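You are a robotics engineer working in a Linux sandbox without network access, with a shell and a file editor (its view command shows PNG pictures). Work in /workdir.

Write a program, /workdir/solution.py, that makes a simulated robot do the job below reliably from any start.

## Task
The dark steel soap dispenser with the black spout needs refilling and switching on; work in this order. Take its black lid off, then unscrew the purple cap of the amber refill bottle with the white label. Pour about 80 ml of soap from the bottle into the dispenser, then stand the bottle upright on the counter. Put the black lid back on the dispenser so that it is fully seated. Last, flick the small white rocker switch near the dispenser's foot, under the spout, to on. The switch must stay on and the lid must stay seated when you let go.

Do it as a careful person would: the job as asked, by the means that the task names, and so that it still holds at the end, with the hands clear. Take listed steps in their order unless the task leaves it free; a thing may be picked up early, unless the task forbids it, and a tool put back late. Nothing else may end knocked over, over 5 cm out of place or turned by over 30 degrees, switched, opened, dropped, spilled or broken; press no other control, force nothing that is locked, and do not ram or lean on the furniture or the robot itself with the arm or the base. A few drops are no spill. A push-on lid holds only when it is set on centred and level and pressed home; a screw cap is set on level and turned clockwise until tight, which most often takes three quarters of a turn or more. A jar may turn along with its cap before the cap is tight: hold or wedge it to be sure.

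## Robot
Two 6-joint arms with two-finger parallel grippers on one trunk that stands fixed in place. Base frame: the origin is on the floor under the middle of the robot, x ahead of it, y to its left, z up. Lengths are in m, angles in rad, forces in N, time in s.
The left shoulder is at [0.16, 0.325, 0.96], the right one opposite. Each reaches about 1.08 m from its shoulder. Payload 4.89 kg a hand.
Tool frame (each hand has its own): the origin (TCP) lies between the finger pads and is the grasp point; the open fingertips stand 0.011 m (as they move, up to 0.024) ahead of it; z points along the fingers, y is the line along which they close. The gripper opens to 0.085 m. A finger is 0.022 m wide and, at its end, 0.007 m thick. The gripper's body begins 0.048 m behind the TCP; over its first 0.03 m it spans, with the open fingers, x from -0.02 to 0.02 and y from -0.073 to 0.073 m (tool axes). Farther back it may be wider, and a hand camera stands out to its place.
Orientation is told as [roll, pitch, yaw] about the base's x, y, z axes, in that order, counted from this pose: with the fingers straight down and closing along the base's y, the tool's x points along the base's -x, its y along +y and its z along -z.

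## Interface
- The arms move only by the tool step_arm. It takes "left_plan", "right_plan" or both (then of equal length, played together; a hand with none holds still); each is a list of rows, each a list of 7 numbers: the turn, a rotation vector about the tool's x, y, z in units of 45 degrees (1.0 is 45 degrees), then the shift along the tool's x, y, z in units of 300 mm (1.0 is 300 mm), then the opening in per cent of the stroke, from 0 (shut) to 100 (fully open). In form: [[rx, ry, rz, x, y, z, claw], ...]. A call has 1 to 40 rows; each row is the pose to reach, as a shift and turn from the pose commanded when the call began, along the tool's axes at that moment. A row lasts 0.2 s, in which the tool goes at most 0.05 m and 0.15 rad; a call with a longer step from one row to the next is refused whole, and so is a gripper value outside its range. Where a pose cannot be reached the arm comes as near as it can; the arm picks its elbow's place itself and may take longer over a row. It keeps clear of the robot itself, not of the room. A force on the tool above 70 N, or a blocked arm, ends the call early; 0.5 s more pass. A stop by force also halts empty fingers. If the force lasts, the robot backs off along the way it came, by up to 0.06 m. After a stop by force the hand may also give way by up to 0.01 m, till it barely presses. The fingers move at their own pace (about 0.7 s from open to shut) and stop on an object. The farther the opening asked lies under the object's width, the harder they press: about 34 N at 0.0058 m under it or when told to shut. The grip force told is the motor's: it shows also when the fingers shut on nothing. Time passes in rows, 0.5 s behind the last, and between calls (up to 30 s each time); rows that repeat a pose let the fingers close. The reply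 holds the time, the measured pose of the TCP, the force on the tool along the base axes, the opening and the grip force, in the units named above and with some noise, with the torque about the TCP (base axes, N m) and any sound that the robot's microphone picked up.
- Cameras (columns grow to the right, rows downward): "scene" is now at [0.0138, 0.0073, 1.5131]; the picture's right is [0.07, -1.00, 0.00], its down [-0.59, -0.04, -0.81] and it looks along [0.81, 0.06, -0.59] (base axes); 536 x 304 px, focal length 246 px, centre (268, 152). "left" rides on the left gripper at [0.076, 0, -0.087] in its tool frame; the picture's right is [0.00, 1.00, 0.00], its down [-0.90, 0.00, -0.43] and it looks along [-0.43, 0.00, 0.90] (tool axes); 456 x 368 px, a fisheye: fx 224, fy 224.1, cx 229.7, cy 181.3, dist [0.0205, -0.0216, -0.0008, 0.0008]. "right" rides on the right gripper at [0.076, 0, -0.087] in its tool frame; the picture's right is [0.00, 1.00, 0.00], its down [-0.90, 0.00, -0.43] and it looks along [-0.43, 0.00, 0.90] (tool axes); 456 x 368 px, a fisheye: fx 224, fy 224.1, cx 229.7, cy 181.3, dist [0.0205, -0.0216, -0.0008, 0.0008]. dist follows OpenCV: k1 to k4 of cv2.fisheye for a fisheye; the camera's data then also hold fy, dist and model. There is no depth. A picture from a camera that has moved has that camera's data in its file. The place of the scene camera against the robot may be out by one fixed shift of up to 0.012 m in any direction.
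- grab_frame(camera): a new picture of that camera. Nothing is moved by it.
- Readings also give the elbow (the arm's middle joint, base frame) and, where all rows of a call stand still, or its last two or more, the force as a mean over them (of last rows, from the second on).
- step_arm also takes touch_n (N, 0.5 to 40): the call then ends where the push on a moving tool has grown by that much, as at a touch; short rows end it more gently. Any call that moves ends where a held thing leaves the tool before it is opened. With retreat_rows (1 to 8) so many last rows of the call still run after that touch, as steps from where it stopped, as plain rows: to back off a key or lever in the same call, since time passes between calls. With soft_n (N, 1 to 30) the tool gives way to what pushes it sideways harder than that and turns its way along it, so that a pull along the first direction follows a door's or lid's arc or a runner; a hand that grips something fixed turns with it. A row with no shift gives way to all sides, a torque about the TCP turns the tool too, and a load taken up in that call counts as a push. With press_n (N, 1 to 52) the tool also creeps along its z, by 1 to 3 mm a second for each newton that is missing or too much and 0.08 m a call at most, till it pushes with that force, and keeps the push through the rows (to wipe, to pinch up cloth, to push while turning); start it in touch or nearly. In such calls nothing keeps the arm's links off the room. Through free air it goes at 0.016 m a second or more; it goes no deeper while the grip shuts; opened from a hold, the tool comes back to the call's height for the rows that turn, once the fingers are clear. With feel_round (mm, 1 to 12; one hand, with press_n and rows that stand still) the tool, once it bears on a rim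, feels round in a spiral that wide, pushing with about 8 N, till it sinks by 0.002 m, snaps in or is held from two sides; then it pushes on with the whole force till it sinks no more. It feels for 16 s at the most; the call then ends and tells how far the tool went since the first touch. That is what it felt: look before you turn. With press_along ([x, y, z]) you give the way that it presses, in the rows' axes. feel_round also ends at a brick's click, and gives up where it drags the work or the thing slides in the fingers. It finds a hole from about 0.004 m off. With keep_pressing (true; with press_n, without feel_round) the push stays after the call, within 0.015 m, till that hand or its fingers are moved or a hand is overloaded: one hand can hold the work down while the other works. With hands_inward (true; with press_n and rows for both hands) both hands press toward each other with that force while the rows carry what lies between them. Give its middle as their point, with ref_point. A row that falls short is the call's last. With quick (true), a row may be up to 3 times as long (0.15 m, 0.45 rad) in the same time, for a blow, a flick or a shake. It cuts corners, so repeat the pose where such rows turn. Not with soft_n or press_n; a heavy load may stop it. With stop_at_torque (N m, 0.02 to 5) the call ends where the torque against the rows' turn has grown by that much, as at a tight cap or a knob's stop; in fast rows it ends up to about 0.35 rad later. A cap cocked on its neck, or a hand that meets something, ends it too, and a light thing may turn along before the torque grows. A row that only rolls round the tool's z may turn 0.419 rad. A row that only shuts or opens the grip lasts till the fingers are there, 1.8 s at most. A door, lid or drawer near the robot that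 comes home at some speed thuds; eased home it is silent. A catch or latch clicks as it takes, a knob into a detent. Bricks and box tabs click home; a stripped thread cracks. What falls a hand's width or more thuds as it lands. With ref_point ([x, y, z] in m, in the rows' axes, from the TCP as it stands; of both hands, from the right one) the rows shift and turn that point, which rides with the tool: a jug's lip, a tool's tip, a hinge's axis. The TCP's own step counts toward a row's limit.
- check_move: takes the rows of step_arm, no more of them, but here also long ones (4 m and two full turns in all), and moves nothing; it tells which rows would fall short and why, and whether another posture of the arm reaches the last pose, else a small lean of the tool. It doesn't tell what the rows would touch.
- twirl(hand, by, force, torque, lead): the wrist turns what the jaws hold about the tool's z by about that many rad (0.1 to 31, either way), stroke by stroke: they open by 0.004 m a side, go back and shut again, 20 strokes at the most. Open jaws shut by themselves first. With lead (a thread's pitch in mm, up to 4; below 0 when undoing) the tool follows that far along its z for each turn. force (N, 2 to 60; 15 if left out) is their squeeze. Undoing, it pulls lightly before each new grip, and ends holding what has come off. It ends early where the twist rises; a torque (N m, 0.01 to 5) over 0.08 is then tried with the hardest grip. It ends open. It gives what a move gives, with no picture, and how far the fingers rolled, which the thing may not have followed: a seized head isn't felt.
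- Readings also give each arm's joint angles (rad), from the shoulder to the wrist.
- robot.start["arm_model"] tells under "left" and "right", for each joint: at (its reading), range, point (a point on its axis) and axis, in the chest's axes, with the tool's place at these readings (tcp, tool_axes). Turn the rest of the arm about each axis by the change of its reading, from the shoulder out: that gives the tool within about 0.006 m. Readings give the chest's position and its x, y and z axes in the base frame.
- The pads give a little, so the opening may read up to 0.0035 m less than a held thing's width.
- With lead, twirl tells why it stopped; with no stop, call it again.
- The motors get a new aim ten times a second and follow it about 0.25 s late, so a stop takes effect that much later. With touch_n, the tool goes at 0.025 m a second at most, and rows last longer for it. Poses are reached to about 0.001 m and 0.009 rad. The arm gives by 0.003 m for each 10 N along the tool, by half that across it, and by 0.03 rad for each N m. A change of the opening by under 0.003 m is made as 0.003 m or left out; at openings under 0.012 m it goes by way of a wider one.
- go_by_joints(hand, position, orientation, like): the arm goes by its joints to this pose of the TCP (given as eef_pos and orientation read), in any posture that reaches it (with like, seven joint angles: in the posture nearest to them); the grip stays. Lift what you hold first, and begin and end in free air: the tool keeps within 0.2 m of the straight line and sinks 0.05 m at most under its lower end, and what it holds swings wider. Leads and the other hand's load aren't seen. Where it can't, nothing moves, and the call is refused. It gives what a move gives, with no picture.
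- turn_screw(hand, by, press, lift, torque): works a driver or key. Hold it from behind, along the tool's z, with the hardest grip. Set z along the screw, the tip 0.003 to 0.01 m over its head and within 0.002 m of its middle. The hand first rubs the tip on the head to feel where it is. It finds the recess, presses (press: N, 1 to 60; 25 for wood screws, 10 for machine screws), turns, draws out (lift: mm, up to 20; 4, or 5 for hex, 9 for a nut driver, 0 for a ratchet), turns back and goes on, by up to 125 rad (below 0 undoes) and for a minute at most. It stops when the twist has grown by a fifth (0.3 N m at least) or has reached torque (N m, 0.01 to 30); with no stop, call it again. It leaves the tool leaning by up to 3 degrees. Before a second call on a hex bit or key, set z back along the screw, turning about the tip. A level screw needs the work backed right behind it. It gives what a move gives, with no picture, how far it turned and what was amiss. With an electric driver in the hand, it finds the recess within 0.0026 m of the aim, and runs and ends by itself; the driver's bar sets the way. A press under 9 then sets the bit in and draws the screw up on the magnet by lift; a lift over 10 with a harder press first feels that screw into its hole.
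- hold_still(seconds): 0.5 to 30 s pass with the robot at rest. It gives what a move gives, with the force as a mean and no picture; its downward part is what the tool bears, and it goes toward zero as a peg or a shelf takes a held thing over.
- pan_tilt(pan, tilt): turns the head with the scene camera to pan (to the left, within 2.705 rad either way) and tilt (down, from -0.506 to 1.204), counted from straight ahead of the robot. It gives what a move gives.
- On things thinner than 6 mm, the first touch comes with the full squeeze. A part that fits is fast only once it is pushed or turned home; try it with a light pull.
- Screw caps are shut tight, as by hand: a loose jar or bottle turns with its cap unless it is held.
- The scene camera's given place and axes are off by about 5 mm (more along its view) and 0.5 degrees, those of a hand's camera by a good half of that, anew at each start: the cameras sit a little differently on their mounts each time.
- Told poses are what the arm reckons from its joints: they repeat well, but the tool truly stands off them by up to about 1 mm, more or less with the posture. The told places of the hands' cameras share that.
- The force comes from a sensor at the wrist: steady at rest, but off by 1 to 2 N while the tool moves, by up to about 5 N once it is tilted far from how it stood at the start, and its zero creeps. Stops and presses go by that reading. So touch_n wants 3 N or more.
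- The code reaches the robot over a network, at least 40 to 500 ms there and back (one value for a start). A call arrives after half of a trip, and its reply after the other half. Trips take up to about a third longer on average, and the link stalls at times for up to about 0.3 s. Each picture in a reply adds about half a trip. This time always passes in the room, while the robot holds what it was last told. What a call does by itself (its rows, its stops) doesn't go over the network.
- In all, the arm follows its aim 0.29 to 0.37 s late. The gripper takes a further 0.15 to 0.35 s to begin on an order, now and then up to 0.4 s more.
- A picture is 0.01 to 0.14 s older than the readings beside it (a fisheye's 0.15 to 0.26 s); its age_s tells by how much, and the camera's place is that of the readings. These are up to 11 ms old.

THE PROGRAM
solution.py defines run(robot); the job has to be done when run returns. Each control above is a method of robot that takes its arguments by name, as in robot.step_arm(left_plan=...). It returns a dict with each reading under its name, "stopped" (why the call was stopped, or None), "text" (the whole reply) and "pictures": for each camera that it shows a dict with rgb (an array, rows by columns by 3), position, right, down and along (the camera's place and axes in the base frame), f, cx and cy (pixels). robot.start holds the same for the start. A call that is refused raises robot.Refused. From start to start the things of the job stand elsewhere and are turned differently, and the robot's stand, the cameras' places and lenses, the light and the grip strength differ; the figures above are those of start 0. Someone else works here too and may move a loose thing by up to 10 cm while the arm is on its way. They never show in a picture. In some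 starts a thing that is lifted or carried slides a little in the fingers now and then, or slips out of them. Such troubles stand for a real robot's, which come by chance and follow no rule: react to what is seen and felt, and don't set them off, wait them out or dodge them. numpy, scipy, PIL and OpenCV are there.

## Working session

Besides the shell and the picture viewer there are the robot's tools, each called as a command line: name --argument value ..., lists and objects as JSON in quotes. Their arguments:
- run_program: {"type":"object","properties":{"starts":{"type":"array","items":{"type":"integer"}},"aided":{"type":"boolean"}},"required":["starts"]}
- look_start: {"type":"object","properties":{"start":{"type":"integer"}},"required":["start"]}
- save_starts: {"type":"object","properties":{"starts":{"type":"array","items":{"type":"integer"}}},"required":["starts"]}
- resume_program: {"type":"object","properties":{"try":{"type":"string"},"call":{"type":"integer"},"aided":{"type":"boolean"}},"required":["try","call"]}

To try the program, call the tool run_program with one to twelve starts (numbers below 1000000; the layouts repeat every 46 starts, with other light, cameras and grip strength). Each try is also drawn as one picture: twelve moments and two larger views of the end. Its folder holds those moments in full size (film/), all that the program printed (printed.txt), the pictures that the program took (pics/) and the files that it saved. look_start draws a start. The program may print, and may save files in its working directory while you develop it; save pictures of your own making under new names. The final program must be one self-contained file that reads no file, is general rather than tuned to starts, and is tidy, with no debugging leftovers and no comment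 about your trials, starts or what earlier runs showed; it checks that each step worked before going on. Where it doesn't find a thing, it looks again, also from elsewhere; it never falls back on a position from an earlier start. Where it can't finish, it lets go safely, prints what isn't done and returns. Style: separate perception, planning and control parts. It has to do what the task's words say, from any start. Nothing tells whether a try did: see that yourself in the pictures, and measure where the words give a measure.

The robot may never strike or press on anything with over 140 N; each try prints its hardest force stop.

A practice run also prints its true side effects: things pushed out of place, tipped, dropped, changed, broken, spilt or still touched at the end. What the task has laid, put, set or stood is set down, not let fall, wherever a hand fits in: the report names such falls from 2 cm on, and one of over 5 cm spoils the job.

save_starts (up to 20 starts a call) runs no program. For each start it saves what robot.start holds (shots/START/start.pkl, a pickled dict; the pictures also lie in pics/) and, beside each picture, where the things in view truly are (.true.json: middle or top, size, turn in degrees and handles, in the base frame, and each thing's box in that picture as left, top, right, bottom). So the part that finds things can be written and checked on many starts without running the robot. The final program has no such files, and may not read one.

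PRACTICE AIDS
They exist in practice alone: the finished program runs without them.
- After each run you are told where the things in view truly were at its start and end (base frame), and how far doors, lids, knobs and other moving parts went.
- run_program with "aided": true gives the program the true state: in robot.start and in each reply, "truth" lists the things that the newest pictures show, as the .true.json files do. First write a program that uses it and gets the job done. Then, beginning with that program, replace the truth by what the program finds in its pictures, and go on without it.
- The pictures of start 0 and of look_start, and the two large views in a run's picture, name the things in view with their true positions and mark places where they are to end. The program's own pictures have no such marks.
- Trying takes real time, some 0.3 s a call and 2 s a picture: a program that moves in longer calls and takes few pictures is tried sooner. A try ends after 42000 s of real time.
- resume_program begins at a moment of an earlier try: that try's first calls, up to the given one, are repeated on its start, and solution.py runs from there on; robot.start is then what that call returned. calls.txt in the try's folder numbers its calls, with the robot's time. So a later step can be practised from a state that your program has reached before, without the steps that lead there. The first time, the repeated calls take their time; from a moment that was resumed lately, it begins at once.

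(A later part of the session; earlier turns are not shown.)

```bash
cd /workdir/dev && cat parts/f_soap.py parts/g_counter.py parts/h_arms.py
```

```text
def wall_pixels(view, bottle, angles, heights):
    """Where the bottle's wall lies in a view; the angles count from the side that is turned to the eye."""
    angles = azimuth_of(bottle.local(view.eye)) + angles
    wall = np.broadcast_arrays(0.0315 * np.cos(angles), 0.0315 * np.sin(angles), heights[:, None])
    return view.project(bottle.point(np.stack(wall, axis=-1)))


def is_glass(view, pixels):
    return sample(view.tint(RED, BLUE), pixels) > 0.17


def shows_inside(view, bottle):
    """Whether the label leaves enough of the near wall free to see the soap."""
    return is_glass(view, wall_pixels(view, bottle, np.arcsin(np.linspace(-0.85, 0.85, 30)), np.linspace(0.035, 0.09, 8))).mean() > 0.45


def measure_level(sightings, highest):
    """Height of the soap over the bottle's foot, and its lead in evidence over any other height, from
    (view, bottle pose) pairs. Under the level the far wall looks darker and the near wall redder."""
    heights = np.arange(0.0, highest + 0.005, 0.00025)
    evidence = np.zeros(len(heights))
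    for view, bottle in sightings:
        for angles, mix in ((np.linspace(110, 250, 40), [0.5, 0.5, 0.0]), (np.linspace(-50, 50, 20), [-1.5, 1.5, 0.0])):
            pixels = wall_pixels(view, bottle, deg(angles), heights)
            tone = np.log(sample(view.colour, pixels) + 10) @ np.array(mix)
            step = np.min([np.roll(tone, -span, axis=0) - np.roll(tone, span, axis=0) for span in (5, 12, 24)], axis=0)
            evidence += (np.clip(step, -0.25, 0.25) * ndimage.minimum_filter(is_glass(view, pixels), (25, 3))).sum(axis=1)
    evidence[:12] = evidence[-12:] = 0
    best = evidence.argmax()
    near = slice(max(best - 8, 0), best + 9)
    weights = np.maximum(evidence[near] - 0.6 * evidence[best], 1e-9)
    rival = evidence[np.abs(heights - heights[best]) > 0.004].max()
    return float(np.average(heights[near], weights=weights)), float(evidence[best] - rival)

class Counter:
    """A map of the counter top: where it is bare, where it ends, and how high the clutter stands."""

    CELL, TALL = 0.005, 0.30

    def __init__(self, views, level, things):
        """`things` are (shape, pose) pairs of the job's own things, which are left out of the map."""
        self.level, self.level_readings = level, [level]
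        self.corner = np.array([0.35, -0.85, level])
        rows, columns = np.indices((200, 340))
        self.cells = self.corner + self.CELL * np.stack([rows, columns, 0 * rows], axis=-1)
        feet = np.array([pose.at for _, pose in things])
        from_feet = np.linalg.norm(self.cells[:, :, None, :2] - feet[:, :2], axis=-1).min(axis=-1)
        flats = [self.flatten(view, things) for view in views]
        inside = self.behind_edge(flats, feet)
        plains = [self.plain(image, known, inside & (from_feet < 0.2)) & inside for image, known in flats]
        hidden = ~np.any([known for _, known in flats], axis=0)
        bare = np.any(plains, axis=0) | (from_feet < 0.045) | (hidden & (from_feet < 0.12))
        bare = ndimage.binary_opening(ndimage.binary_closing(bare, np.ones((2, 2))), iterations=3) & inside
        islands = ndimage.label(inside & ~bare)[0]
        bare |= inside & (np.bincount(islands.ravel())[islands] < 70) & (from_feet < 0.14)  # shadow or glare
        self.room = ndimage.distance_transform_edt(bare) * self.CELL
        self.top = np.where(inside, np.where(bare, 0.0, self.carve(views, plains)), -0.02)
        self.levels = np.array([-0.001, 0.02, 0.04, 0.06, 0.09, 0.12, 0.16, 0.2, 0.25, self.TALL + 0.001])
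        self.distances = np.array([ndimage.distance_transform_edt(self.top <= low) for low in np.r_[-0.01, 0.001, self.levels[1:-1]]]) * self.CELL

    def note_level(self, level):
        self.level_readings.append(level)
        self.level = float(np.median(self.level_readings))

    def under(self, pose):
        """The pose at the height of the counter's top."""
        return Pose(np.r_[pose.at[:2], self.level], pose.axes)

    def flatten(self, view, things):
        """The view as if from straight above, and the cells that it shows."""
        mask = view.usable.copy()
        for shape, pose in things:
            view.blank_shape(mask, shape, pose)
        pixels = view.project(self.cells)
        return sample(view.colour, pixels), sample(cv2.erode(mask, np.ones((5, 5))), pixels, cv2.INTER_NEAREST) > 0

    def behind_edge(self, flats, feet):
        """The cells beyond the front edge: the first long straight line between the things and the robot."""
        band = np.abs(self.cells[..., 1] - feet[:, 1].mean()) < 0.35
        steps, weights = [], []
        for image, known in flats:
            step = np.linalg.norm(np.gradient(np.log(image + 30), axis=0), axis=-1)
            steps.append((step / (step + 0.1))[known & band])
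            weights.append(self.cells[known & band])
        steps, spots = np.concatenate(steps), np.vstack(weights)

        def profile(direction):
            bins = np.maximum(np.round(spots @ direction / self.CELL).astype(int), 0)
            return np.bincount(bins, steps) / (np.bincount(bins) + 20)

        inward = max((heading(angle) for angle in deg(np.arange(-20, 21))), key=lambda way: np.square(np.diff(profile(way))).sum())
        lines = profile(inward)[:int(((feet @ inward).min() - 0.03) / self.CELL)]
        self.edge = np.nonzero(lines > 0.55 * lines.max())[0].max() * self.CELL
        return self.cells @ inward > self.edge

    @staticmethod
    def plain(image, known, seed):
        """The cells that have the counter's own colour; glare may brighten it."""
        if (known & seed).sum() < 50:
            return np.zeros_like(known)
        tone = np.log(image + 15)
        light = tone.mean(axis=-1)
        usual = known & seed & (light <= np.percentile(light[known & seed], 60))
        hue = tone - light[..., None]
        off_hue = np.linalg.norm(hue - np.median(hue[usual], axis=0), axis=-1)
        off_light = light - np.median(light[usual])
        rough = np.hypot(*np.gradient(light))
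        return known & (off_hue < 0.085) & (off_light > -0.45) & (off_light < 0.6) & (rough < 0.11)

    def carve(self, views, plains):
        """For each cell, the lowest height over which some view looks past it onto bare counter."""
        top = np.full(self.cells.shape[:2], self.TALL)
        for view, plain in zip(views, plains):
            plain = ndimage.binary_opening(plain, iterations=1).astype(np.uint8)
            for height in np.arange(0.01, min(self.TALL, 0.8 * (view.eye[2] - self.level)), 0.01):
                stretch = (view.eye[2] - self.level) / (view.eye[2] - self.level - height)
                hits = (view.eye + (self.cells - view.eye) * stretch - self.corner) / self.CELL
                top = np.where(sample(plain, hits[..., 1::-1], cv2.INTER_NEAREST) > 0, np.minimum(top, height), top)
        return ndimage.median_filter(top, 3)

    def index(self, points):
        cell = np.round((points[..., :2] - self.corner[:2]) / self.CELL).astype(int)
        return np.clip(cell[..., 0], 0, self.top.shape[0] - 1), np.clip(cell[..., 1], 0, self.top.shape[1] - 1)

    def room_at(self, points):
        """Distance to the nearest clutter or edge."""
        return self.room[self.index(np.asarray(points))]

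    def distance(self, points):
        """Distances of points in space from the counter's top, and from the clutter on it."""
        rows, columns = self.index(points)
        above = np.maximum(points[:, 2] - self.level - self.levels[:, None], 0)
        distances = np.hypot(self.distances[:, rows, columns], above)
        return np.array([distances[0], distances[1:].min(axis=0)])


# ======================================================================================
# Planning: the arms and what they may run into
# ======================================================================================

LEFT, RIGHT = "left", "right"
OTHER = {LEFT: RIGHT, RIGHT: LEFT}
CAMERA_AT, CAMERA_TILT = np.array([0.076, 0.0, -0.087]), 0.445
MARGIN = 0.006  # the least clearance that a planned pose must have


def side_pose(at, azimuth, dip):
    """The tool pointing along an azimuth, dipped a little, with its camera on top."""
    return Pose(np.asarray(at, float), axes_along(heading(azimuth) * np.cos(dip) - UP * np.sin(dip), UP))


def overhead_pose(at, camera_azimuth, lean=0.0):
    """The tool pointing down, or leaning toward the side that its camera is on."""
    return Pose(np.asarray(at, float), axes_along(-UP, heading(camera_azimuth)) @ turn([0, lean, 0]))


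def viewing_pose(target, azimuth, slant, distance):
    """An overhead tool pose whose camera looks at a point along an azimuth, slanting from the vertical."""
    axes = overhead_pose(np.zeros(3), azimuth + np.pi, CAMERA_TILT - slant).axes
    sight = heading(azimuth) * np.sin(slant) - UP * np.cos(slant)
    return Pose(np.asarray(target) - sight * distance - axes @ CAMERA_AT, axes)


def side_viewing_pose(target, azimuth, slant, distance):
    """The same sight with the camera on top of the tool."""
    axes = side_pose(UP, azimuth, np.pi / 2 - slant - CAMERA_TILT).axes
    sight = heading(azimuth) * np.sin(slant) - UP * np.cos(slant)
    return Pose(np.asarray(target) - sight * distance - axes @ CAMERA_AT, axes)


class Arm:
    """Closed-form kinematics of one arm, elbow up. The right wrist is flipped so that its links
    lie above the tool in a grasp from the side."""

    def __init__(self, start, hand):
        model = start["arm_model"][hand]
        points, axes = np.array(model["point"]), np.array(model["axis"])
        self.side = 1.0 if hand == RIGHT else -1.0
        self.base = points[0] + start["chest position"]
        self.range = np.array(model["range"])
        self.upper = np.linalg.norm(np.cross(points[3] - points[1], axes[1]))
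        self.lower = np.linalg.norm(np.cross(points[4] - points[3], axes[1]))
        self.offset = abs((points[5] - points[0]) @ axes[1])
        self.drop = abs((points[6] - points[5]) @ axes[5])
        self.length = abs((model["tcp"] - points[5]) @ axes[6])

    def bearing(self, point):
        return azimuth_of(point - self.base)

    def joints(self, pose):
        """The seven joint readings at a pose, or None if it is out of reach."""
        z = pose.axes[:, 2]
        wrist = pose.at - z * self.length - self.base
        radius = np.hypot(wrist[0], wrist[1])
        if radius < 1.7 * self.offset:
            return None
        swing = azimuth_of(wrist) - self.side * np.arcsin(self.offset / radius)
        ahead, inward = heading(swing), self.side * heading(swing + np.pi / 2)
        bend = -self.side * np.arccos(np.clip(z @ inward, -1, 1))
        pitch = np.arctan2(self.side * (z @ ahead), self.side * z[2])
        link = np.cos(pitch) * ahead - np.sin(pitch) * UP
        out, up = (wrist - link * self.drop) @ ahead, wrist[2] - link[2] * self.drop
        cosine = (out ** 2 + up ** 2 - self.upper ** 2 - self.lower ** 2) / (2 * self.upper * self.lower)
        if abs(cosine) > 1:
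            return None
        elbow = np.arccos(cosine)
        lift = np.arctan2(out, up) - np.arctan2(self.lower * np.sin(elbow), self.upper + self.lower * cosine)
        middle = self.range[4].mean()
        roll = self.side * np.arctan2(link @ pose.axes[:, 1], -link @ pose.axes[:, 0])
        return np.array([self.side * swing, lift, 0, elbow, middle + wrap(lift + elbow - pitch - middle), bend, roll])

    def frames(self, joints):
        """The tool's pose, and the arm's tubes as (from, to, radius)."""
        swing, lift, _, elbow, nod, bend, roll = joints
        ahead, inward = heading(self.side * swing), self.side * heading(self.side * swing + np.pi / 2)
        pitch = lift + elbow - nod
        link = np.cos(pitch) * ahead - np.sin(pitch) * UP
        middle = self.base + self.upper * (np.sin(lift) * ahead + np.cos(lift) * UP)
        first = middle + self.lower * (np.sin(lift + elbow) * ahead + np.cos(lift + elbow) * UP)
        second = first + inward * self.offset
        third = second + link * self.drop
        z = inward * np.cos(bend) - (np.sin(pitch) * ahead + np.cos(pitch) * UP) * np.sin(bend)
        tubes = [(middle, first, 0.045), (first - 0.025 * inward, second, 0.047), (second - 0.025 * link, third, 0.047),
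                 (third - 0.025 * z, third + (self.length - 0.105) * z, 0.044)]
        return Pose(third + z * self.length, axes_along(z, turn(z * self.side * roll) @ -link)), tubes

    def slack(self, joints):
        """How far the arm is from a stretched elbow, a joint's stop, and a straight or folded wrist, as a length."""
        span = np.sqrt(self.upper ** 2 + self.lower ** 2 + 2 * self.upper * self.lower * np.cos(joints[3]))
        to_stops = np.minimum(joints - self.range[:, 0], self.range[:, 1] - joints)[[0, 1, 4, 5, 6]].min()
        return min(self.upper + self.lower - span - 0.001, 0.05 * to_stops, 0.1 * (abs(joints[5]) - deg(12)), 0.1 * (deg(143) - abs(joints[5])))

    def balls(self, joints, pose, width):
        """Balls (x, y, z, radius) that fill the arm; the last four are the fingers."""
        steps = np.linspace(0, 1, 6)[:, None]
        links = [np.column_stack([a + (b - a) * steps, np.full(6, radius)]) for a, b, radius in self.frames(joints)[1]]
        tip, half = finger_reach(width), width / 2
        hand = [(0.084, 0, -0.102, 0.031), (0.05, 0, -0.115, 0.02)]
        for y, z, radius in ((0.02, -0.075, 0.022), (0.04 + 0.2 * width, -0.066, 0.018), (half + 0.014, tip - 0.056, 0.016),
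                             (half + 0.005, tip - 0.032, 0.011), (half + 0.004, tip - 0.011, 0.011)):
            hand += [(0, y, z, radius), (0, -y, z, radius)]
        return np.vstack(links + [placed(np.array(hand), pose)])


def placed(balls, pose):
    return np.column_stack([pose.point(balls[:, :3]), balls[:, 3]])


def foot_balls(radii, x=0.0, size=0.007):
    return [(*point, size) for point in ring(np.subtract(radii, size), size, x, count=8)]


# What each thing fills where it stands, as rounded slabs: (x of the middle, half length, half width, rounding, bottom, top).
SLABS = {
    "dispenser": [(BODY_X, 0, 0, BODY_RADIUS, 0, RIM_HEIGHT + LID_HEIGHT), (0.07, 0.036, 0.014, 0.003, 0.146, SPOUT_TOP),
                  (0.04, 0.002, 0.01, 0.004, 0.015, RIM_HEIGHT)],
    "bottle": [(0, 0, 0, BOTTLE_RADIUS, 0, 0.152), (0, 0, 0, 0.022, 0, CAP_TOP)],
    "beam": [(0.092, 0.02, 0.01, 0.005, 0, RIM_HEIGHT)],  # where the live sensor would see a hand
    "lid": [(0, 0, 0, LID_RADII[1], 0, LID_HEIGHT)],
    "cap": [(0, 0, 0, CAP_RADIUS, 0, CAP_TOP - CAP_BOTTOM)],
}
# What it fills when carried, as balls in its own frame.
CARRIED = {
    "dispenser": np.array([(BODY_X, 0, z, BODY_RADIUS) for z in (0.04, 0.07, 0.1, 0.13)] + foot_balls([BODY_RADIUS], BODY_X)
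                          + [(x, 0, 0.162, 0.019) for x in (0.05, 0.072, 0.094)]),
    "bottle": np.array([(0, 0, z, BOTTLE_RADIUS) for z in (0.04, 0.07, 0.1, 0.13)] + foot_balls([BOTTLE_RADIUS])
                       + [(0, 0, 0.166, 0.021), (0, 0, 0.19, 0.014)]),
    "lid": np.array(foot_balls(LID_RADII)),
    "cap": np.array(foot_balls([CAP_RADIUS])),
}
FOOT_RADIUS = {"dispenser": 0.046, "bottle": BOTTLE_RADIUS, "lid": LID_RADII[1], "cap": CAP_RADIUS}


def distance_to(name, pose, points):
    x, y, z = pose.local(points).T
    gaps = []
    for middle, length, width, rounding, bottom, top in SLABS[name]:
        level = np.hypot(np.maximum(np.abs(x - middle) - length, 0), np.maximum(np.abs(y) - width, 0)) - rounding
        gaps.append(np.hypot(np.maximum(level, 0), np.maximum(np.maximum(bottom - z, z - top), 0)))
    return np.min(gaps, axis=0)


@dataclass(frozen=True)
class Load:
    name: str
    seat: Pose  # the thing's pose in the tool's frame


@dataclass(frozen=True)
class World:
    """All that planning knows. `things` are those that stand free; `bulk` is the balls that each arm fills."""
    arms: dict
    counter: Counter
    things: dict
    bulk: dict = field(default_factory=dict)

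    def having(self, **poses):
        """The same world with things put elsewhere, or taken out by None."""
        return replace(self, things={name: pose for name, pose in {**self.things, **poses}.items() if pose is not None})

    def without_arms(self):
        return replace(self, bulk={})

    def with_arm(self, hand, poses, width, load=None):
        """The same world with an arm filling all of some poses."""
        return replace(self, bulk={**self.bulk, hand: np.vstack([self.balls(hand, pose, width, load) for pose in poses])})

    def balls(self, hand, pose, width, load=None):
        joints = self.arms[hand].joints(pose)
        own = np.zeros((0, 4)) if joints is None else self.arms[hand].balls(joints, pose, width)
        return np.vstack([placed(CARRIED[load.name], pose @ load.seat), own]) if load else own

    def clearance(self, hand, poses, width, load=None, touching=(), enough=MARGIN):
        """The least room that an arm has over some poses; it stops early once that is under `enough`.
        The fingers may come as near as they like to the things named in `touching`, and a load to the bare counter."""
        least, arm, others = np.inf, self.arms[hand], self.bulk.get(OTHER[hand], ())
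        first = len(CARRIED[load.name]) if load else 0
        for pose in poses:
            joints = arm.joints(pose)
            if joints is None:
                return -1.0
            balls = self.balls(hand, pose, width, load)
            points, radii = balls[:, :3], balls[:, 3]
            over_top, from_clutter = self.counter.distance(points) - radii
            gaps = [arm.slack(joints), over_top[first:-4 if touching else None].min(), from_clutter.min()]
            for name, place in self.things.items():
                gaps.append((distance_to(name, place, points) - radii)[:-4 if name in touching else None].min())
            if len(others):
                gaps.append((cdist(points, others[:, :3]) - radii[:, None] - others[:, 3]).min() - 0.005)
            least = min(least, *gaps)
            if least < enough:
                break
        return least

    def spots_for(self, name, wish, clear_of=(), reach=0.45, step=0.02):
        """Places on bare counter where a thing can stand clear of the others and of some balls, the nearest first."""
        spots = grid_round(np.r_[wish[:2], self.counter.level], reach, step)
        spots = spots[self.counter.room_at(spots) >= FOOT_RADIUS[name] + 0.012]
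        for spot in spots[np.argsort(np.linalg.norm(spots - wish, axis=1))]:
            own = placed(CARRIED[name][np.abs(CARRIED[name][:, 0]) < BODY_RADIUS], Pose(spot))
            gaps = [(distance_to(other, pose, own[:, :3]) - own[:, 3]).min() for other, pose in self.things.items() if other != name]
            if len(clear_of):
                gaps.append((cdist(own[:, :3], clear_of[:, :3]) - own[:, 3:] - clear_of[:, 3]).min())
            if min(gaps, default=1.0) >= 0.025:
                yield spot

    def route(self, hand, start, goal, width, load=None, touching=(), stride=0.035):
        """Poses that lead to a goal through free space: straight if possible, else backing off and over things."""
        ends = [self.clearance(hand, [pose], width, load, touching) for pose in (start, goal)]
        if ends[1] < 0:
            return None
        detours = itertools.product((0, 0.05, 0.1, 0.16), (0, 0.05, 0.1, 0.16), (None, 0, 0.03, 0.07, 0.12, 0.18))
        detours = sorted(detours, key=lambda way: way[0] + way[1] + (-0.01 if way[2] is None else 2 * way[2]))
        for wanted in (0.018, MARGIN):
            needed = min(wanted, min(ends) - 0.002)
            for back_out, back_in, rise in detours:
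                corners = [start.backed(back_out), goal.backed(back_in)]
                if rise is not None:
                    top = max(corner.at[2] for corner in corners) + rise
                    corners[1:1] = [corner.raised(top - corner.at[2]) for corner in corners]
                path = self.join(hand, [start, *corners, goal], stride)
                if path and self.keeps_clear(hand, path, width, load, touching, needed, wanted):
                    return path
        return None

    def keeps_clear(self, hand, path, width, load, touching, near_ends, between):
        middle = [pose for pose in path if min(pose.gap_to(end)[0] for end in (path[0], path[-1])) > 0.07]
        return (self.clearance(hand, middle, width, load, touching, between) >= between
                and self.clearance(hand, path, width, load, touching, near_ends) >= near_ends)

    def join(self, hand, corners, stride):
        """Straight legs between corners; the wrist rolls the long way round where the short way meets its stop."""
        arm, path = self.arms[hand], [corners[0]]
        for corner in corners[1:]:
            before, after = arm.joints(path[-1]), arm.joints(corner)
            if before is None or after is None:
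                return None
            stops = [corner]
            if abs(after[6] - before[6]) > 2.0:
                stops = [Pose(path[-1].at + (corner.at - path[-1].at) * part, arm.frames(before + (after - before) * part)[0].axes)
                         for part in (0.25, 0.5, 0.75)] + stops
            for stop in stops:
                if max(path[-1].gap_to(stop)) > 1e-5:
                    path += path[-1].line_to(stop, stride)
        return path
```

```bash
cd /workdir/dev && cat parts/i_plans.py parts/j_control.py
```

```text
# ======================================================================================
# Planning: grasps, places and the paths of the single steps
# ======================================================================================

AMPLE = 0.015  # clearance beyond which one pose is as good as another
STANDOFF, CAP_STANDOFF, LIFT = {LEFT: 0.065, RIGHT: 0.10}, 0.045, 0.008
LID_SEAT = Pose(UP * RIM_HEIGHT)
GRIP_WIDTH = {"dispenser": 0.072, "bottle": 0.063, "lid": 0.0684, "cap": 0.033}
STEADYING_GRIP = (0.068, deg(8))  # height of the TCP over the counter, and dip of the tool
BOTTLE_GRIP = (0.10, deg(5))
BODY_GRIP_HEIGHT, CAP_GRIP_HEIGHT = 0.134, 0.2075
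POKE_HEIGHT, POKE_CORNER = 0.042, np.array([0.010, 0.006, 0.022])


def either_way(*degrees):
    return deg([0, *(sign * angle for angle in degrees for sign in (1, -1))])


def way_in(grasp, standoff):
    return [grasp.backed(distance) for distance in np.linspace(0, standoff, 5)]


def roomiest(candidates, room):
    """The first candidate with ample room; else one with about the most; None if none has enough."""
    best, needed = None, MARGIN
    for candidate in candidates:
        found = room(candidate)
        if found >= AMPLE:
            return candidate
        if found >= needed:
            best, needed = candidate, found + 0.002
    return best


def grasp_room(world, hand, name, grasp, standoff=None):
    return world.clearance(hand, way_in(grasp, standoff or STANDOFF[hand]), WIDE_OPEN, touching=[name])


def holding_room(world, hand, load, place):
    """Room for holding a load just over a place."""
    grasp = (place @ load.seat.inverse()).raised(LIFT)
    return world.having(**{load.name: None}).clearance(hand, [grasp], GRIP_WIDTH[load.name], load, [load.name])


def setting_room(world, hand, load, place):
    """Room for setting a load down at a place and drawing the open hand back."""
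    held = holding_room(world, hand, load, place)
    return held if held < MARGIN else min(held, grasp_room(world.having(**{load.name: place}), hand, load.name, place @ load.seat.inverse()))


def can_carry(world, hand, load, start, place):
    goal = (place @ load.seat.inverse()).raised(LIFT)
    return world.having(**{load.name: None}).route(hand, start, goal, GRIP_WIDTH[load.name], load, [load.name]) is not None


SWINGS = either_way(10, 20, 30, 40, 50, 60, 70, 80)
SWINGS_DOWN = np.sort(SWINGS)[-4::-1]


def side_grasps(world, foot, height, dip, swings=SWINGS):
    bearing = world.arms[RIGHT].bearing(foot)
    return [side_pose(foot + UP * height, bearing + swing, dip) for swing in swings]


def lid_grips(lid):
    """Grips on the ends of the oval lid that keep the fingertips a little above its underside."""
    reach = finger_reach(GRIP_WIDTH["lid"])
    return [overhead_pose(lid.at + UP * 0.009, lid.yaw + side, lean).backed(reach + (0.011 * abs(np.sin(lean)) - 0.005) / np.cos(lean))
            for lean in either_way(10, 20, 30) for side in (np.pi, 0.0)]


def body_grips(dispenser):
    """Grips from above on the dispenser's body, with the spout between the fingers."""
    return [overhead_pose(dispenser.point((BODY_X, 0, BODY_GRIP_HEIGHT)), dispenser.yaw + side + swing, lean)
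            for lean in either_way(15, 28) for swing in either_way(25) for side in (np.pi, 0.0)]


def plan_lid_pull(world):
    return roomiest(lid_grips(world.things["dispenser"] @ LID_SEAT), lambda grip: grasp_room(world, LEFT, "dispenser", grip))


def plan_steadying(world):
    """A side grasp on the dispenser that leaves the other hand room at the lid."""
    def room(grasp):
        own = grasp_room(world.without_arms(), RIGHT, "dispenser", grasp)
        return own if own >= MARGIN and plan_lid_pull(world.with_arm(RIGHT, [grasp], GRIP_WIDTH["dispenser"])) else -1.0

    return roomiest(side_grasps(world, world.things["dispenser"].point((BODY_X, 0, 0)), *STEADYING_GRIP), room)


def plan_lid_pick(world):
    """A grip on the lid where it lies that also serves to put it on."""
    lid, seated = world.things["lid"], world.things["dispenser"] @ LID_SEAT
    return roomiest(lid_grips(lid), lambda grip: min(grasp_room(world, LEFT, "lid", grip),
                                                     grasp_room(world, LEFT, "dispenser", seated @ lid.inverse() @ grip)))


def plan_bottle_grasp(world, swings=SWINGS):
    grasps = side_grasps(world, world.things["bottle"].at, *BOTTLE_GRIP, swings)
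    return roomiest(grasps, lambda grasp: grasp_room(world, RIGHT, "bottle", grasp))


def plan_twist(world):
    """A grip on the cap from which the wrist can roll all the way round."""
    bottle = world.things["bottle"]
    bearing = world.arms[LEFT].bearing(bottle.at)
    grips = [Pose(bottle.point(UP * CAP_GRIP_HEIGHT), axes_along(-bottle.axes[:, 2], -heading(bearing + roll))) for roll in either_way(50, 100, 140)]
    fits = grasp_room(world, LEFT, "bottle", grips[0], CAP_STANDOFF) >= MARGIN
    return grips[0] if fits and world.clearance(LEFT, grips, 0.05, touching=["bottle"]) >= MARGIN else None


def bottle_places(world, load, spot, swings=SWINGS):
    """The held bottle upright on a spot, for each direction that the hand may come from."""
    grasps = side_grasps(world, spot, 0, 0, swings)
    return [Pose.standing(spot, azimuth_of(grasp.axes[:, 2]) - azimuth_of(load.seat.axes[2])) for grasp in grasps]


def plan_bottle_turn(world, load):
    """The held bottle on its own spot, turned as far clockwise as the arm can."""
    places = bottle_places(world, load, world.things["bottle"].at, -SWINGS_DOWN)
    return roomiest(places, lambda place: setting_room(world, RIGHT, load, place))


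def plan_bottle_place(world, load, spots, suits=lambda world: True):
    """The first of some spots on which the held bottle can be stood, and which suits what follows."""
    for spot in spots:
        if suits(world.without_arms().having(bottle=Pose(spot))):
            place = roomiest(bottle_places(world, load, spot), lambda place: setting_room(world, RIGHT, load, place))
            if place and suits(world.having(bottle=place).with_arm(RIGHT, [place @ load.seat.inverse()], GRIP_WIDTH["bottle"])):
                return place
    return None


def plan_rest(world, hand, load, tool, wish, clear_of):
    """A place on the counter near `wish` for what a hand holds at `tool`, turned about as it is."""
    def room(place):
        found = setting_room(world, hand, load, place)
        above = (place @ load.seat.inverse()).at[:2]
        found = min(found, world.clearance(hand, [Pose(np.r_[above, tool.at[2]], tool.axes)], GRIP_WIDTH[load.name], load) + MARGIN)
        return found if found < MARGIN or can_carry(world, hand, load, tool, place) else -1.0

    spots = itertools.islice(world.spots_for(load.name, wish, clear_of), 200)
    return roomiest((Pose.standing(spot, (tool @ load.seat).yaw + swing) for spot in spots for swing in either_way(45)), room)


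def plan_body_grip(world, goal):
    """A grip with which the dispenser can be taken up where it stands and set down at a goal."""
    def room(grip):
        found = grasp_room(world, LEFT, "dispenser", grip)
        return found if found < MARGIN else min(found, moving_room(world, grip, goal, setting_room))

    return roomiest(body_grips(world.things["dispenser"]), room)


def moving_room(world, grip, goal, room_at_goal):
    """Room at the goal for the dispenser in a grip; none if the wrist would meet its stop on the way."""
    load, arm = Load("dispenser", grip.inverse() @ world.things["dispenser"]), world.arms[LEFT]
    room = room_at_goal(world, LEFT, load, goal)
    return room if room >= MARGIN and abs(arm.joints(grip)[6] - arm.joints(goal @ load.seat.inverse())[6]) < np.pi else -1.0


def plan_dispenser_place(world, needs):
    """The nearest place to which the dispenser can be moved so that all the planners in `needs` find a way."""
    here = world.things["dispenser"]
    for spot in itertools.islice(world.spots_for("dispenser", here.at, step=0.03), 150):
        for swing in either_way(45, 90):
            place = Pose.standing(spot, here.yaw + swing)
            farther = place.shifted(0.015 * heading(world.arms[RIGHT].bearing(spot)))
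            if all(need(world.having(dispenser=pose, bottle=None)) for pose in (farther, place) for need in needs) and plan_body_grip(world, place):
                return place
    return None


STEEPEST = deg(RETAINED[0][1])


def tilt_leaving(millilitres):
    return deg(np.interp(millilitres, *zip(*RETAINED)))


@dataclass(frozen=True)
class Pour:
    """A way to pour: the hand points along `azimuth` and rolls so that the mouth goes to its left (`side` 1) or right (-1)."""
    azimuth: float
    side: int
    rise: float

    def pose(self, dispenser, seat, tilt):
        toward = heading(self.azimuth + self.side * np.pi / 2)
        axes = turn(np.cross(UP, toward) * tilt) @ turn(UP * (self.azimuth - azimuth_of(seat.axes[2])))
        height = RIM_HEIGHT + 0.046 + self.rise + 0.05 * max(np.cos(tilt), 0)
        mouth = dispenser.point((BODY_X, 0, height)) - toward * np.interp(tilt, deg([0, 40, 60, 70]), [0.14, 0.08, 0.02, 0.003])
        return Pose(mouth - axes[:, 2] * MOUTH_HEIGHT, axes) @ seat.inverse()

    def sweep(self, dispenser, seat):
        return [self.pose(dispenser, seat, tilt) for tilt in deg([100, 0, 126, 80, 60, 40, 20])]


def possible_pours(world, load):
    world, dispenser = world.having(bottle=None).without_arms(), world.things["dispenser"]
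    bearing = world.arms[RIGHT].bearing(dispenser.at)
    pours = [Pour(bearing + swing, side, rise) for rise in (0.0, 0.016) for side in (1, -1) for swing in either_way(15, 30, 45, 60)]
    return (pour for pour in pours if world.clearance(RIGHT, pour.sweep(dispenser, load.seat), GRIP_WIDTH["bottle"], load, enough=0.008) >= 0.008)


def plan_pour(world):
    return next(possible_pours(world, Load("bottle", side_pose(UP * BOTTLE_GRIP[0], 0.0, BOTTLE_GRIP[1]).inverse())), None)


def plan_watched_pour(world, load, tool, passed_over=0):
    """A pour for the bottle held at `tool`, and poses from which the other hand can watch the dispenser meanwhile.
    The first few pours may be `passed_over` until the others have been considered."""
    dispenser, pours = world.things["dispenser"], list(possible_pours(world, load))
    for pour in pours[passed_over:] + pours[:passed_over]:
        busy = world.with_arm(RIGHT, pour.sweep(dispenser, load.seat) + [tool], GRIP_WIDTH["bottle"], load)
        looks = [look for distance, slant in ((0.32, 48), (0.4, 60), (0.48, 45))
                 for look in plan_looks(busy, LEFT, dispenser.at + UP * 0.1, distance, deg(slant))]
        if looks:
            return pour, looks
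    return None


@dataclass(frozen=True)
class Poke:
    """A push on the rocker's upper half with one corner of the shut fingers. The hand comes from the side, at
    `angle` to the push, so that it is never under the spout, whose sensor would let soap out."""
    angle: float

    def pose(self, dispenser, depth=0.0, height=POKE_HEIGHT):
        inward = -dispenser.axes[:, 0]
        axes = turn(np.cross(UP, inward) * deg(14)) @ side_pose(UP, azimuth_of(inward) + self.angle, deg(8)).axes
        return Pose(dispenser.point((SWITCH_X - depth, 0, height)) - axes @ (POKE_CORNER * [1, np.sign(self.angle), 1]), axes)

    def ready(self, dispenser):
        return self.pose(dispenser, -0.013)

    def sweep(self, dispenser):
        return way_in(self.ready(dispenser), 0.07) + [self.pose(dispenser)]


def plan_poke(world):
    return roomiest([Poke(deg(angle)) for angle in (68, -68, 58, -58, 78, -78)],
                    lambda poke: world.clearance(RIGHT, poke.sweep(world.things["dispenser"]), 0.0, touching=["dispenser"]))


def plan_switching(world, grips=None):
    """The grip that holds the dispenser, the place and turn at which the switch can be reached, and the poke."""
    world, here = world.without_arms(), world.things["dispenser"]
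    grips = grips or [grip for grip in body_grips(here) if grasp_room(world, LEFT, "dispenser", grip) >= MARGIN]
    spots = itertools.chain([here.at], itertools.islice(world.spots_for("dispenser", here.at, step=0.04), 60))
    for spot, swing in itertools.product(spots, either_way(*range(15, 166, 15))):
        place = Pose.standing(spot, here.yaw + swing)
        moved = world.having(dispenser=place)
        if plan_poke(moved):
            for grip in grips:
                if moving_room(world, grip, place, holding_room) >= MARGIN:
                    poke = plan_poke(moved.with_arm(LEFT, [place @ here.inverse() @ grip], GRIP_WIDTH["dispenser"]))
                    if poke:
                        return grip, place, poke
    return None


def plan_looks(world, hand, target, distance, slant):
    """Poses from which a hand's camera has a free sight of a point, from all round; those from the arm's own side first."""
    bearing, looks = world.arms[hand].bearing(target), []
    for swing in either_way(50, 80, 25):
        pose = viewing_pose(target, bearing + swing, slant, distance) if hand == LEFT else side_viewing_pose(target, bearing + swing, slant, distance)
        sight = np.linspace(pose.point(CAMERA_AT), target, 12)[:-3]
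        blocks = [distance_to(name, place, sight).min() for name, place in world.things.items()]
        blocks += [(cdist(sight, balls[:, :3]) - balls[:, 3]).min() for owner, balls in world.bulk.items() if owner != hand]
        if min(blocks, default=1.0) > 0.004 and world.clearance(hand, [pose], WIDE_OPEN, enough=AMPLE) >= AMPLE:
            looks.append(pose)
    return looks


# ======================================================================================
# Control: robot calls
# ======================================================================================

class Setback(Exception):
    """Something did not go as planned; the step has to start over."""


def require(result, trouble):
    if not result:
        raise Setback(trouble)
    return result


class Driver:
    """Turns poses into rows, and replies into poses, forces, sounds and views."""

    def __init__(self, robot):
        self.robot, self.reading, self.sounds = robot, robot.start, set()
        self.opening = {hand: self.width(hand) for hand in OTHER}
        self.mounts = {hand: measure_mount(View(robot.start["pictures"][hand], self.pose(hand), self.width(hand))) for hand in OTHER}

    def call(self, control, **arguments):
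        try:
            self.reading = getattr(self.robot, control)(**arguments)
        except self.robot.Refused as refusal:
            raise Setback(f"{control} was refused: {refusal}") from refusal
        self.sounds.update(word for line in self.reading["text"].splitlines() if line.startswith("heard") for word in re.findall(r"\w+", line))
        return self.reading

    def pose(self, hand):
        angles = self.reading[f"{hand}_orientation"]
        return Pose(np.array(self.reading[f"{hand}_eef_pos"], float), Rotation.from_euler("xyz", angles).as_matrix() @ FINGERS_DOWN)

    def width(self, hand):
        return self.reading[f"{hand}_gripper_width"]

    def force(self, hand):
        return np.array(self.reading[f"{hand}_wrist_force"], float)

    def wait(self, seconds):
        self.call("hold_still", seconds=seconds)

    def play(self, hand, poses, **options):
        """Runs one call through some poses and tells whether it got to their end."""
        start, claw = self.pose(hand), float(np.clip(100 * self.opening[hand] / WIDE_OPEN, 0, 100))
        rows = [[*(turn_vector(start.axes.T @ pose.axes) / deg(45)).tolist(), *(start.local(pose.at) / 0.3).tolist(), claw] for pose in poses]
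        return not self.call("step_arm", **{f"{hand}_plan": rows}, **options)["stopped"]

    def follow(self, hand, path, **options):
        """Goes along a path through free space."""
        for first in range(0, len(path), 38):
            poses = self.pose(hand).line_to(path[first]) + path[first + 1:first + 38]
            require(self.play(hand, (poses + poses[-1:])[-40:], **options), f"the {hand} hand was stopped: {self.reading['stopped']}")
            distance, angle = self.pose(hand).gap_to(poses[-1])
            require(distance < 0.012 and angle < 0.08, f"the {hand} hand fell short of its goal")

    def move(self, hand, goal, stride=0.025, **options):
        self.follow(hand, self.pose(hand).line_to(goal, stride), **options)

    def push(self, hand, shift, stride=0.002, **options):
        """A short straight move that may meet something; tells whether it was stopped."""
        poses = self.pose(hand).line_to(self.pose(hand).shifted(shift), stride)
        return not self.play(hand, poses + poses[-1:], **options)

    def grip(self, hand, opening):
        """Sets the opening and gives the width that the fingers come to."""
        self.opening[hand] = opening
        self.play(hand, [self.pose(hand)] * 3)
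        return self.width(hand)

    def go_by_joints(self, hand, pose, joints):
        angles = Rotation.from_matrix(pose.axes @ FINGERS_DOWN).as_euler("xyz")
        self.call("go_by_joints", hand=hand, position=pose.at.tolist(), orientation=angles.tolist(), like=joints.tolist())

    def view(self, camera):
        picture = self.robot.grab_frame(camera=camera)["pictures"][camera]
        return View(picture, self.pose(camera), self.width(camera), self.mounts[camera]) if camera in OTHER else View(picture)
```

```bash
cd /workdir/dev && cat parts/k_scene.py
```

```text
# ======================================================================================
# Control: keeping track of the things
# ======================================================================================

WORKSPACE, WORKSPACE_REACH = np.array([0.8, 0.0, 0.88]), (0.33, 0.65)
PARKED = {LEFT: viewing_pose((0.52, 0.34, 1.32), deg(-10), deg(48), 0.0), RIGHT: side_pose((0.58, -0.44, 1.18), deg(22), deg(18))}
LOOKOUTS = [  # high over the counter, one round after another
    {LEFT: viewing_pose((0.56, -0.05, 1.34), 0.0, deg(45), 0.0), RIGHT: side_pose((0.60, -0.22, 1.22), deg(15), deg(24))},
    {LEFT: viewing_pose((0.62, 0.15, 1.33), deg(-15), deg(32), 0.0), RIGHT: side_pose((0.66, -0.10, 1.24), deg(10), deg(32))},
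    {LEFT: viewing_pose((0.62, 0.50, 1.33), deg(-30), deg(40), 0.0), RIGHT: side_pose((0.68, -0.55, 1.22), deg(35), deg(24))},
]
FOUND, CERTAIN = 0.36, 0.5  # outline scores
SEARCHES = {"dispenser": search_dispenser, "bottle": search_bottle, "lid": search_lid, "cap": search_cap}


class Scene:
    """Where the things are: those that stand free, and those in the hands."""

    def __init__(self, driver, arms):
        self.driver, self.arms = driver, arms
        self.shapes = {"dispenser": CLOSED_DISPENSER, "bottle": CAPPED_BOTTLE, "lid": LID, "cap": CAP}
        self.places, self.loads, self.counter = {}, {LEFT: None, RIGHT: None}, None
        self.seen_in = {}  # the latest views of each thing since it last moved
        self.sensor_live = False

    def carried(self, hand):
        """The hand's load, unless that stands on the counter."""
        load = self.loads[hand]
        return load if load and load.name not in self.places else None

    @property
    def world(self):
        world = World(self.arms, self.counter, dict(self.places))
        for hand in OTHER:
            world = world.with_arm(hand, [self.driver.pose(hand)], self.driver.width(hand), self.carried(hand))
        return world.having(beam=self.places.get("dispenser")) if self.sensor_live else world

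    def view(self, camera, target):
        """A new view without the hand's own load and the parts of other arms that are nearer than a target."""
        view = self.driver.view(camera)
        for hand, balls in self.world.bulk.items():
            if hand != camera:
                view.blank_balls(balls[np.linalg.norm(balls[:, :3] - view.eye, axis=1) < np.linalg.norm(target - view.eye)])
            elif self.carried(hand):
                view.blank_shape(view.usable, self.shapes[self.loads[hand].name], view.tool @ self.loads[hand].seat)
        return view

    def put(self, name, place):
        self.places[name], self.seen_in[name] = self.counter.under(place), []

    def reshape(self, name, shape):
        self.shapes[name], self.seen_in[name] = shape, []

    def search(self, name, views, middle, reach):
        return SEARCHES[name](self.shapes[name], views, np.r_[middle[:2], self.counter.level], reach, self.counter)

    def survey(self, views):
        """Finds the bottle, the counter that it stands on, and the dispenser; tells whether both were there."""
        bottle = search_bottle(self.shapes["bottle"], views, WORKSPACE, WORKSPACE_REACH, height_reach=0.12)
        if bottle.score < FOUND:
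            return False
        dispenser = search_dispenser(self.shapes["dispenser"], views, np.r_[WORKSPACE[:2], bottle.pose.at[2]], WORKSPACE_REACH)
        if dispenser.score < FOUND:
            return False
        found = {"bottle": bottle.pose, "dispenser": dispenser.pose}
        self.counter = Counter(views, np.mean([pose.at[2] for pose in found.values()]), [(self.shapes[name], pose) for name, pose in found.items()])
        for name, pose in found.items():
            self.put(name, pose)
        return True

    def fit_standing(self, name, views, guess, reaches=(9, 6, 4, 3, 2, 2), height=0.001, turning=True):
        spread = standing_spread(0.006, height, 0.1 if turning and name in ("dispenser", "lid") else FIXED)
        return fit_outline(self.shapes[name], views, self.counter.under(guess), spread, reaches)

    def look_about(self, name, hand, view, match):
        """Weighs a doubtful match against the best ones round about, with the help of the other cameras."""
        before = self.places[name]
        others = [self.view(camera, before.at) for camera in ("scene", OTHER[hand])]
        guesses = [self.search(name, views, before.at, 0.13).pose for views in ([view] + others, [view])]
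        rivals = [self.fit_standing(name, [view], guess) for guess in guesses]

        def support(candidate):
            seconds = [self.fit_standing(name, [other], candidate.pose, reaches=(4, 3, 2)) for other in others]
            return candidate.score + np.mean([second.score if second.shown > 0.4 else FOUND for second in seconds]) + 0.06 * (candidate is match)

        return max([match] + [rival for rival in rivals if rival.shown > 0.25], key=support)

    def track(self, name, hand, close=False):
        """Looks at a standing thing with a hand's camera: where it was, and round about if it is not there.
        From `close` by, where little of it shows, only a clear match near its known place counts."""
        before, turning = self.places[name], hand == LEFT or not close
        view = self.view(hand, before.at + UP * 0.1)
        match = self.fit_standing(name, [view], before, turning=turning)
        if close and (match.score < (FOUND + CERTAIN) / 2 or before.gap_to(match.pose)[0] > 0.01):
            return before
        if match.score < CERTAIN and not close:
            match = self.look_about(name, hand, view, match)
        require(match.score >= FOUND, f"the {name} is not where it was")
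        distance, angle = before.gap_to(self.counter.under(match.pose))
        self.seen_in[name] = (self.seen_in[name][-2:] if distance < 0.004 and angle < 0.1 else []) + [view]
        refined = self.fit_standing(name, self.seen_in[name], match.pose, (4, 3, 2, 2), 0.003, turning).pose
        if hand == RIGHT and match.score >= CERTAIN:
            self.counter.note_level(refined.at[2])
        self.places[name] = self.counter.under(refined)
        return self.places[name]

    def holds(self, hand, name):
        return abs(self.driver.width(hand) - GRIP_WIDTH[name]) < 0.007

    def check_load(self, hand):
        """Looks how the load sits between the pads, where it may have slid or tilted."""
        load, tool = self.loads[hand], self.driver.pose(hand)
        require(self.holds(hand, load.name), f"the {load.name} is not in the hand")
        shape, views, guess = self.shapes[load.name], [self.driver.view(hand)], tool @ load.seat
        spin = 0.05 if load.name in ("lid", "dispenser") else FIXED
        still = fit_outline(shape, views, guess, [0.001, 0.0005, 0.001, FIXED, 0.01, spin], (3, 2, 2), tool.axes)
        slid = fit_outline(shape, views, guess, [0.006, 0.0005, 0.004, FIXED, 0.08, spin], (16, 10, 6, 4, 3, 2), tool.axes)
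        if slid.score > max(still.score + (0.15 if still.score > 0.42 else 0.08), FOUND):
            self.loads[hand] = Load(load.name, tool.inverse() @ slid.pose)
        return self.loads[hand]


# ======================================================================================
# Control: handling
# ======================================================================================

class Hands:
    """Travelling, grasping, carrying and setting down, each checked as it goes."""

    def __init__(self, driver, scene):
        self.driver, self.scene = driver, scene

    def try_travel(self, hand, goal, touching=()):
        """Goes to a pose if there is a free way to it, and tells whether there was."""
        load = self.scene.carried(hand)
        path = self.scene.world.route(hand, self.driver.pose(hand), goal, self.driver.width(hand), load, touching, 0.02 if load else 0.035)
        if path:
            self.driver.follow(hand, path[1:] or [goal])
        return bool(path)

    def travel(self, hand, goal, touching=()):
        require(self.try_travel(hand, goal, touching), f"the {hand} hand has no free way")

    def park(self, hand):
        if max(self.driver.pose(hand).gap_to(PARKED[hand])) > 0.02:
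            self.travel(hand, PARKED[hand])

    def visit(self, hand, poses):
        """Goes to one pose after another, leaving out those to which there is no way."""
        return (pose for pose in poses if self.try_travel(hand, pose))

    def find(self, name, near):
        """Looks for a thing round a place, first from where the hands wait and then from close by."""
        scene = self.scene
        views = [scene.view(camera, near) for camera in ("scene", RIGHT, LEFT)]
        match = scene.search(name, views, near, 0.3)
        target = (match.pose.at if match.score >= FOUND else np.r_[near[:2], scene.counter.level]) + UP * 0.05
        for _ in self.visit(LEFT, plan_looks(scene.world, LEFT, target, 0.33, deg(40))[:4]):
            views.append(scene.view(LEFT, target))
            match = scene.fit_standing(name, views[3:], scene.search(name, views[-3:], near, 0.3).pose)
            if match.score >= CERTAIN:
                break
        self.park(LEFT)
        if match.score >= FOUND:
            scene.put(name, match.pose)
        return match.score >= FOUND

    def approach(self, hand, name, plan, standoff=None):
        """Brings the open fingers round a standing thing. It is looked at before each stretch of the way,
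        and the grasp is planned anew if it has moved."""
        standoff = standoff or STANDOFF[hand]
        for _ in range(4):
            planned_for, grasp = self.scene.places[name], require(plan(self.scene.world), f"there is no room to reach the {name}")

            def aim():
                """The grasp as it goes with the thing; one from the side need not turn with it."""
                now = self.scene.places[name]
                return now @ planned_for.inverse() @ grasp if hand == LEFT else grasp.shifted(now.at - planned_for.at)

            lookout = grasp.backed(standoff + 0.06).raised(0.03 if hand == RIGHT else 0.0)
            far = self.driver.pose(hand).gap_to(grasp)[0] > 2 * standoff and self.scene.world.clearance(hand, [lookout], WIDE_OPEN) >= AMPLE
            for stage in (None, 1.0, 0.5, 0.0) if far else (1.0, 0.5, 0.0):
                goal = lookout if stage is None else aim().backed(stage * standoff)
                if stage in (None, 1.0):
                    self.travel(hand, goal)
                else:
                    self.driver.move(hand, goal, 0.01, touch_n=8)
                distance, angle = planned_for.gap_to(self.scene.track(name, hand, close=stage == 0))
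                if distance > 0.012 or angle > 0.2:
                    self.driver.move(hand, goal if stage is None else goal.backed((1 - stage) * standoff))
                    break
            else:
                self.driver.move(hand, aim(), 0.004, touch_n=8)
                return
        raise Setback(f"the {name} does not stay where it is")

    def close(self, hand, name, place):
        self.driver.grip(hand, 0.0)
        seat = self.driver.pose(hand).inverse() @ place
        middle = seat.point((BODY_X if name == "dispenser" else 0.0, 0.0, 0.0))
        self.scene.loads[hand] = Load(name, seat.shifted([0.0, -middle[1], 0.0]))
        require(self.scene.holds(hand, name), f"the fingers did not close on the {name}")

    def grasp(self, hand, name, plan):
        if not self.scene.loads[hand]:
            self.approach(hand, name, plan)
            self.close(hand, name, self.scene.places[name])

    def lift(self, hand):
        """Takes the load just off the counter, so that it is carried low."""
        if not self.scene.carried(hand):
            self.driver.move(hand, self.driver.pose(hand).raised(LIFT), 0.004)
            del self.scene.places[self.scene.loads[hand].name]
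        return self.scene.check_load(hand)

    def set_down(self, hand, place):
        """Carries the load to a place and lowers it until the counter bears it; the grip stays."""
        name = self.lift(hand).name
        for _ in range(3):
            self.travel(hand, (place @ self.scene.loads[hand].seat.inverse()).raised(LIFT), [name])
            distance, angle = (self.driver.pose(hand) @ self.scene.check_load(hand).seat).gap_to(place.raised(LIFT))
            if distance < 0.004 and angle < 0.04:
                break
        require(self.driver.push(hand, -UP * (LIFT + 0.012), 0.0012, touch_n=3.5), f"the {name} did not meet the counter")
        require(self.scene.holds(hand, name), f"the {name} is not in the hand")
        rests = self.driver.pose(hand) @ self.scene.loads[hand].seat
        self.scene.put(name, Pose.standing(rests.at, 0.0 if name in ("bottle", "cap") else rests.yaw))

    def lay_aside(self, hand, wish, clear_of=()):
        place = plan_rest(self.scene.world, hand, self.scene.loads[hand], self.driver.pose(hand), wish, clear_of)
        self.set_down(hand, require(place, f"there is no place for the {self.scene.loads[hand].name}"))
        self.release(hand)

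    def release(self, hand):
        self.driver.grip(hand, WIDE_OPEN)
        self.scene.loads[hand] = None
        self.draw_back(hand)

    def draw_back(self, hand):
        self.driver.play(hand, self.driver.pose(hand).line_to(self.driver.pose(hand).backed(STANDOFF[hand]), 0.015))

    def free(self, hand):
        """Gets a hand empty and away from the things, whatever it was doing."""
        load, tool = self.scene.carried(hand), self.driver.pose(hand)
        if load and self.scene.holds(hand, load.name):
            self.lay_aside(hand, (tool @ load.seat).at)
        elif self.scene.loads[hand]:
            self.release(hand)
        elif tool.at[2] < self.scene.counter.level + CAP_TOP + 0.03:
            self.draw_back(hand)

    def bear_down(self, hand, newtons):
        """Presses the load down with about so much force; the arm's give serves as the spring."""
        for _ in range(4):
            missing = newtons - self.driver.force(hand)[2]
            if abs(missing) < 0.15 * newtons + 1:
                break
            self.driver.push(hand, -UP * np.clip(missing * 0.0003, -0.012, 0.005))
```

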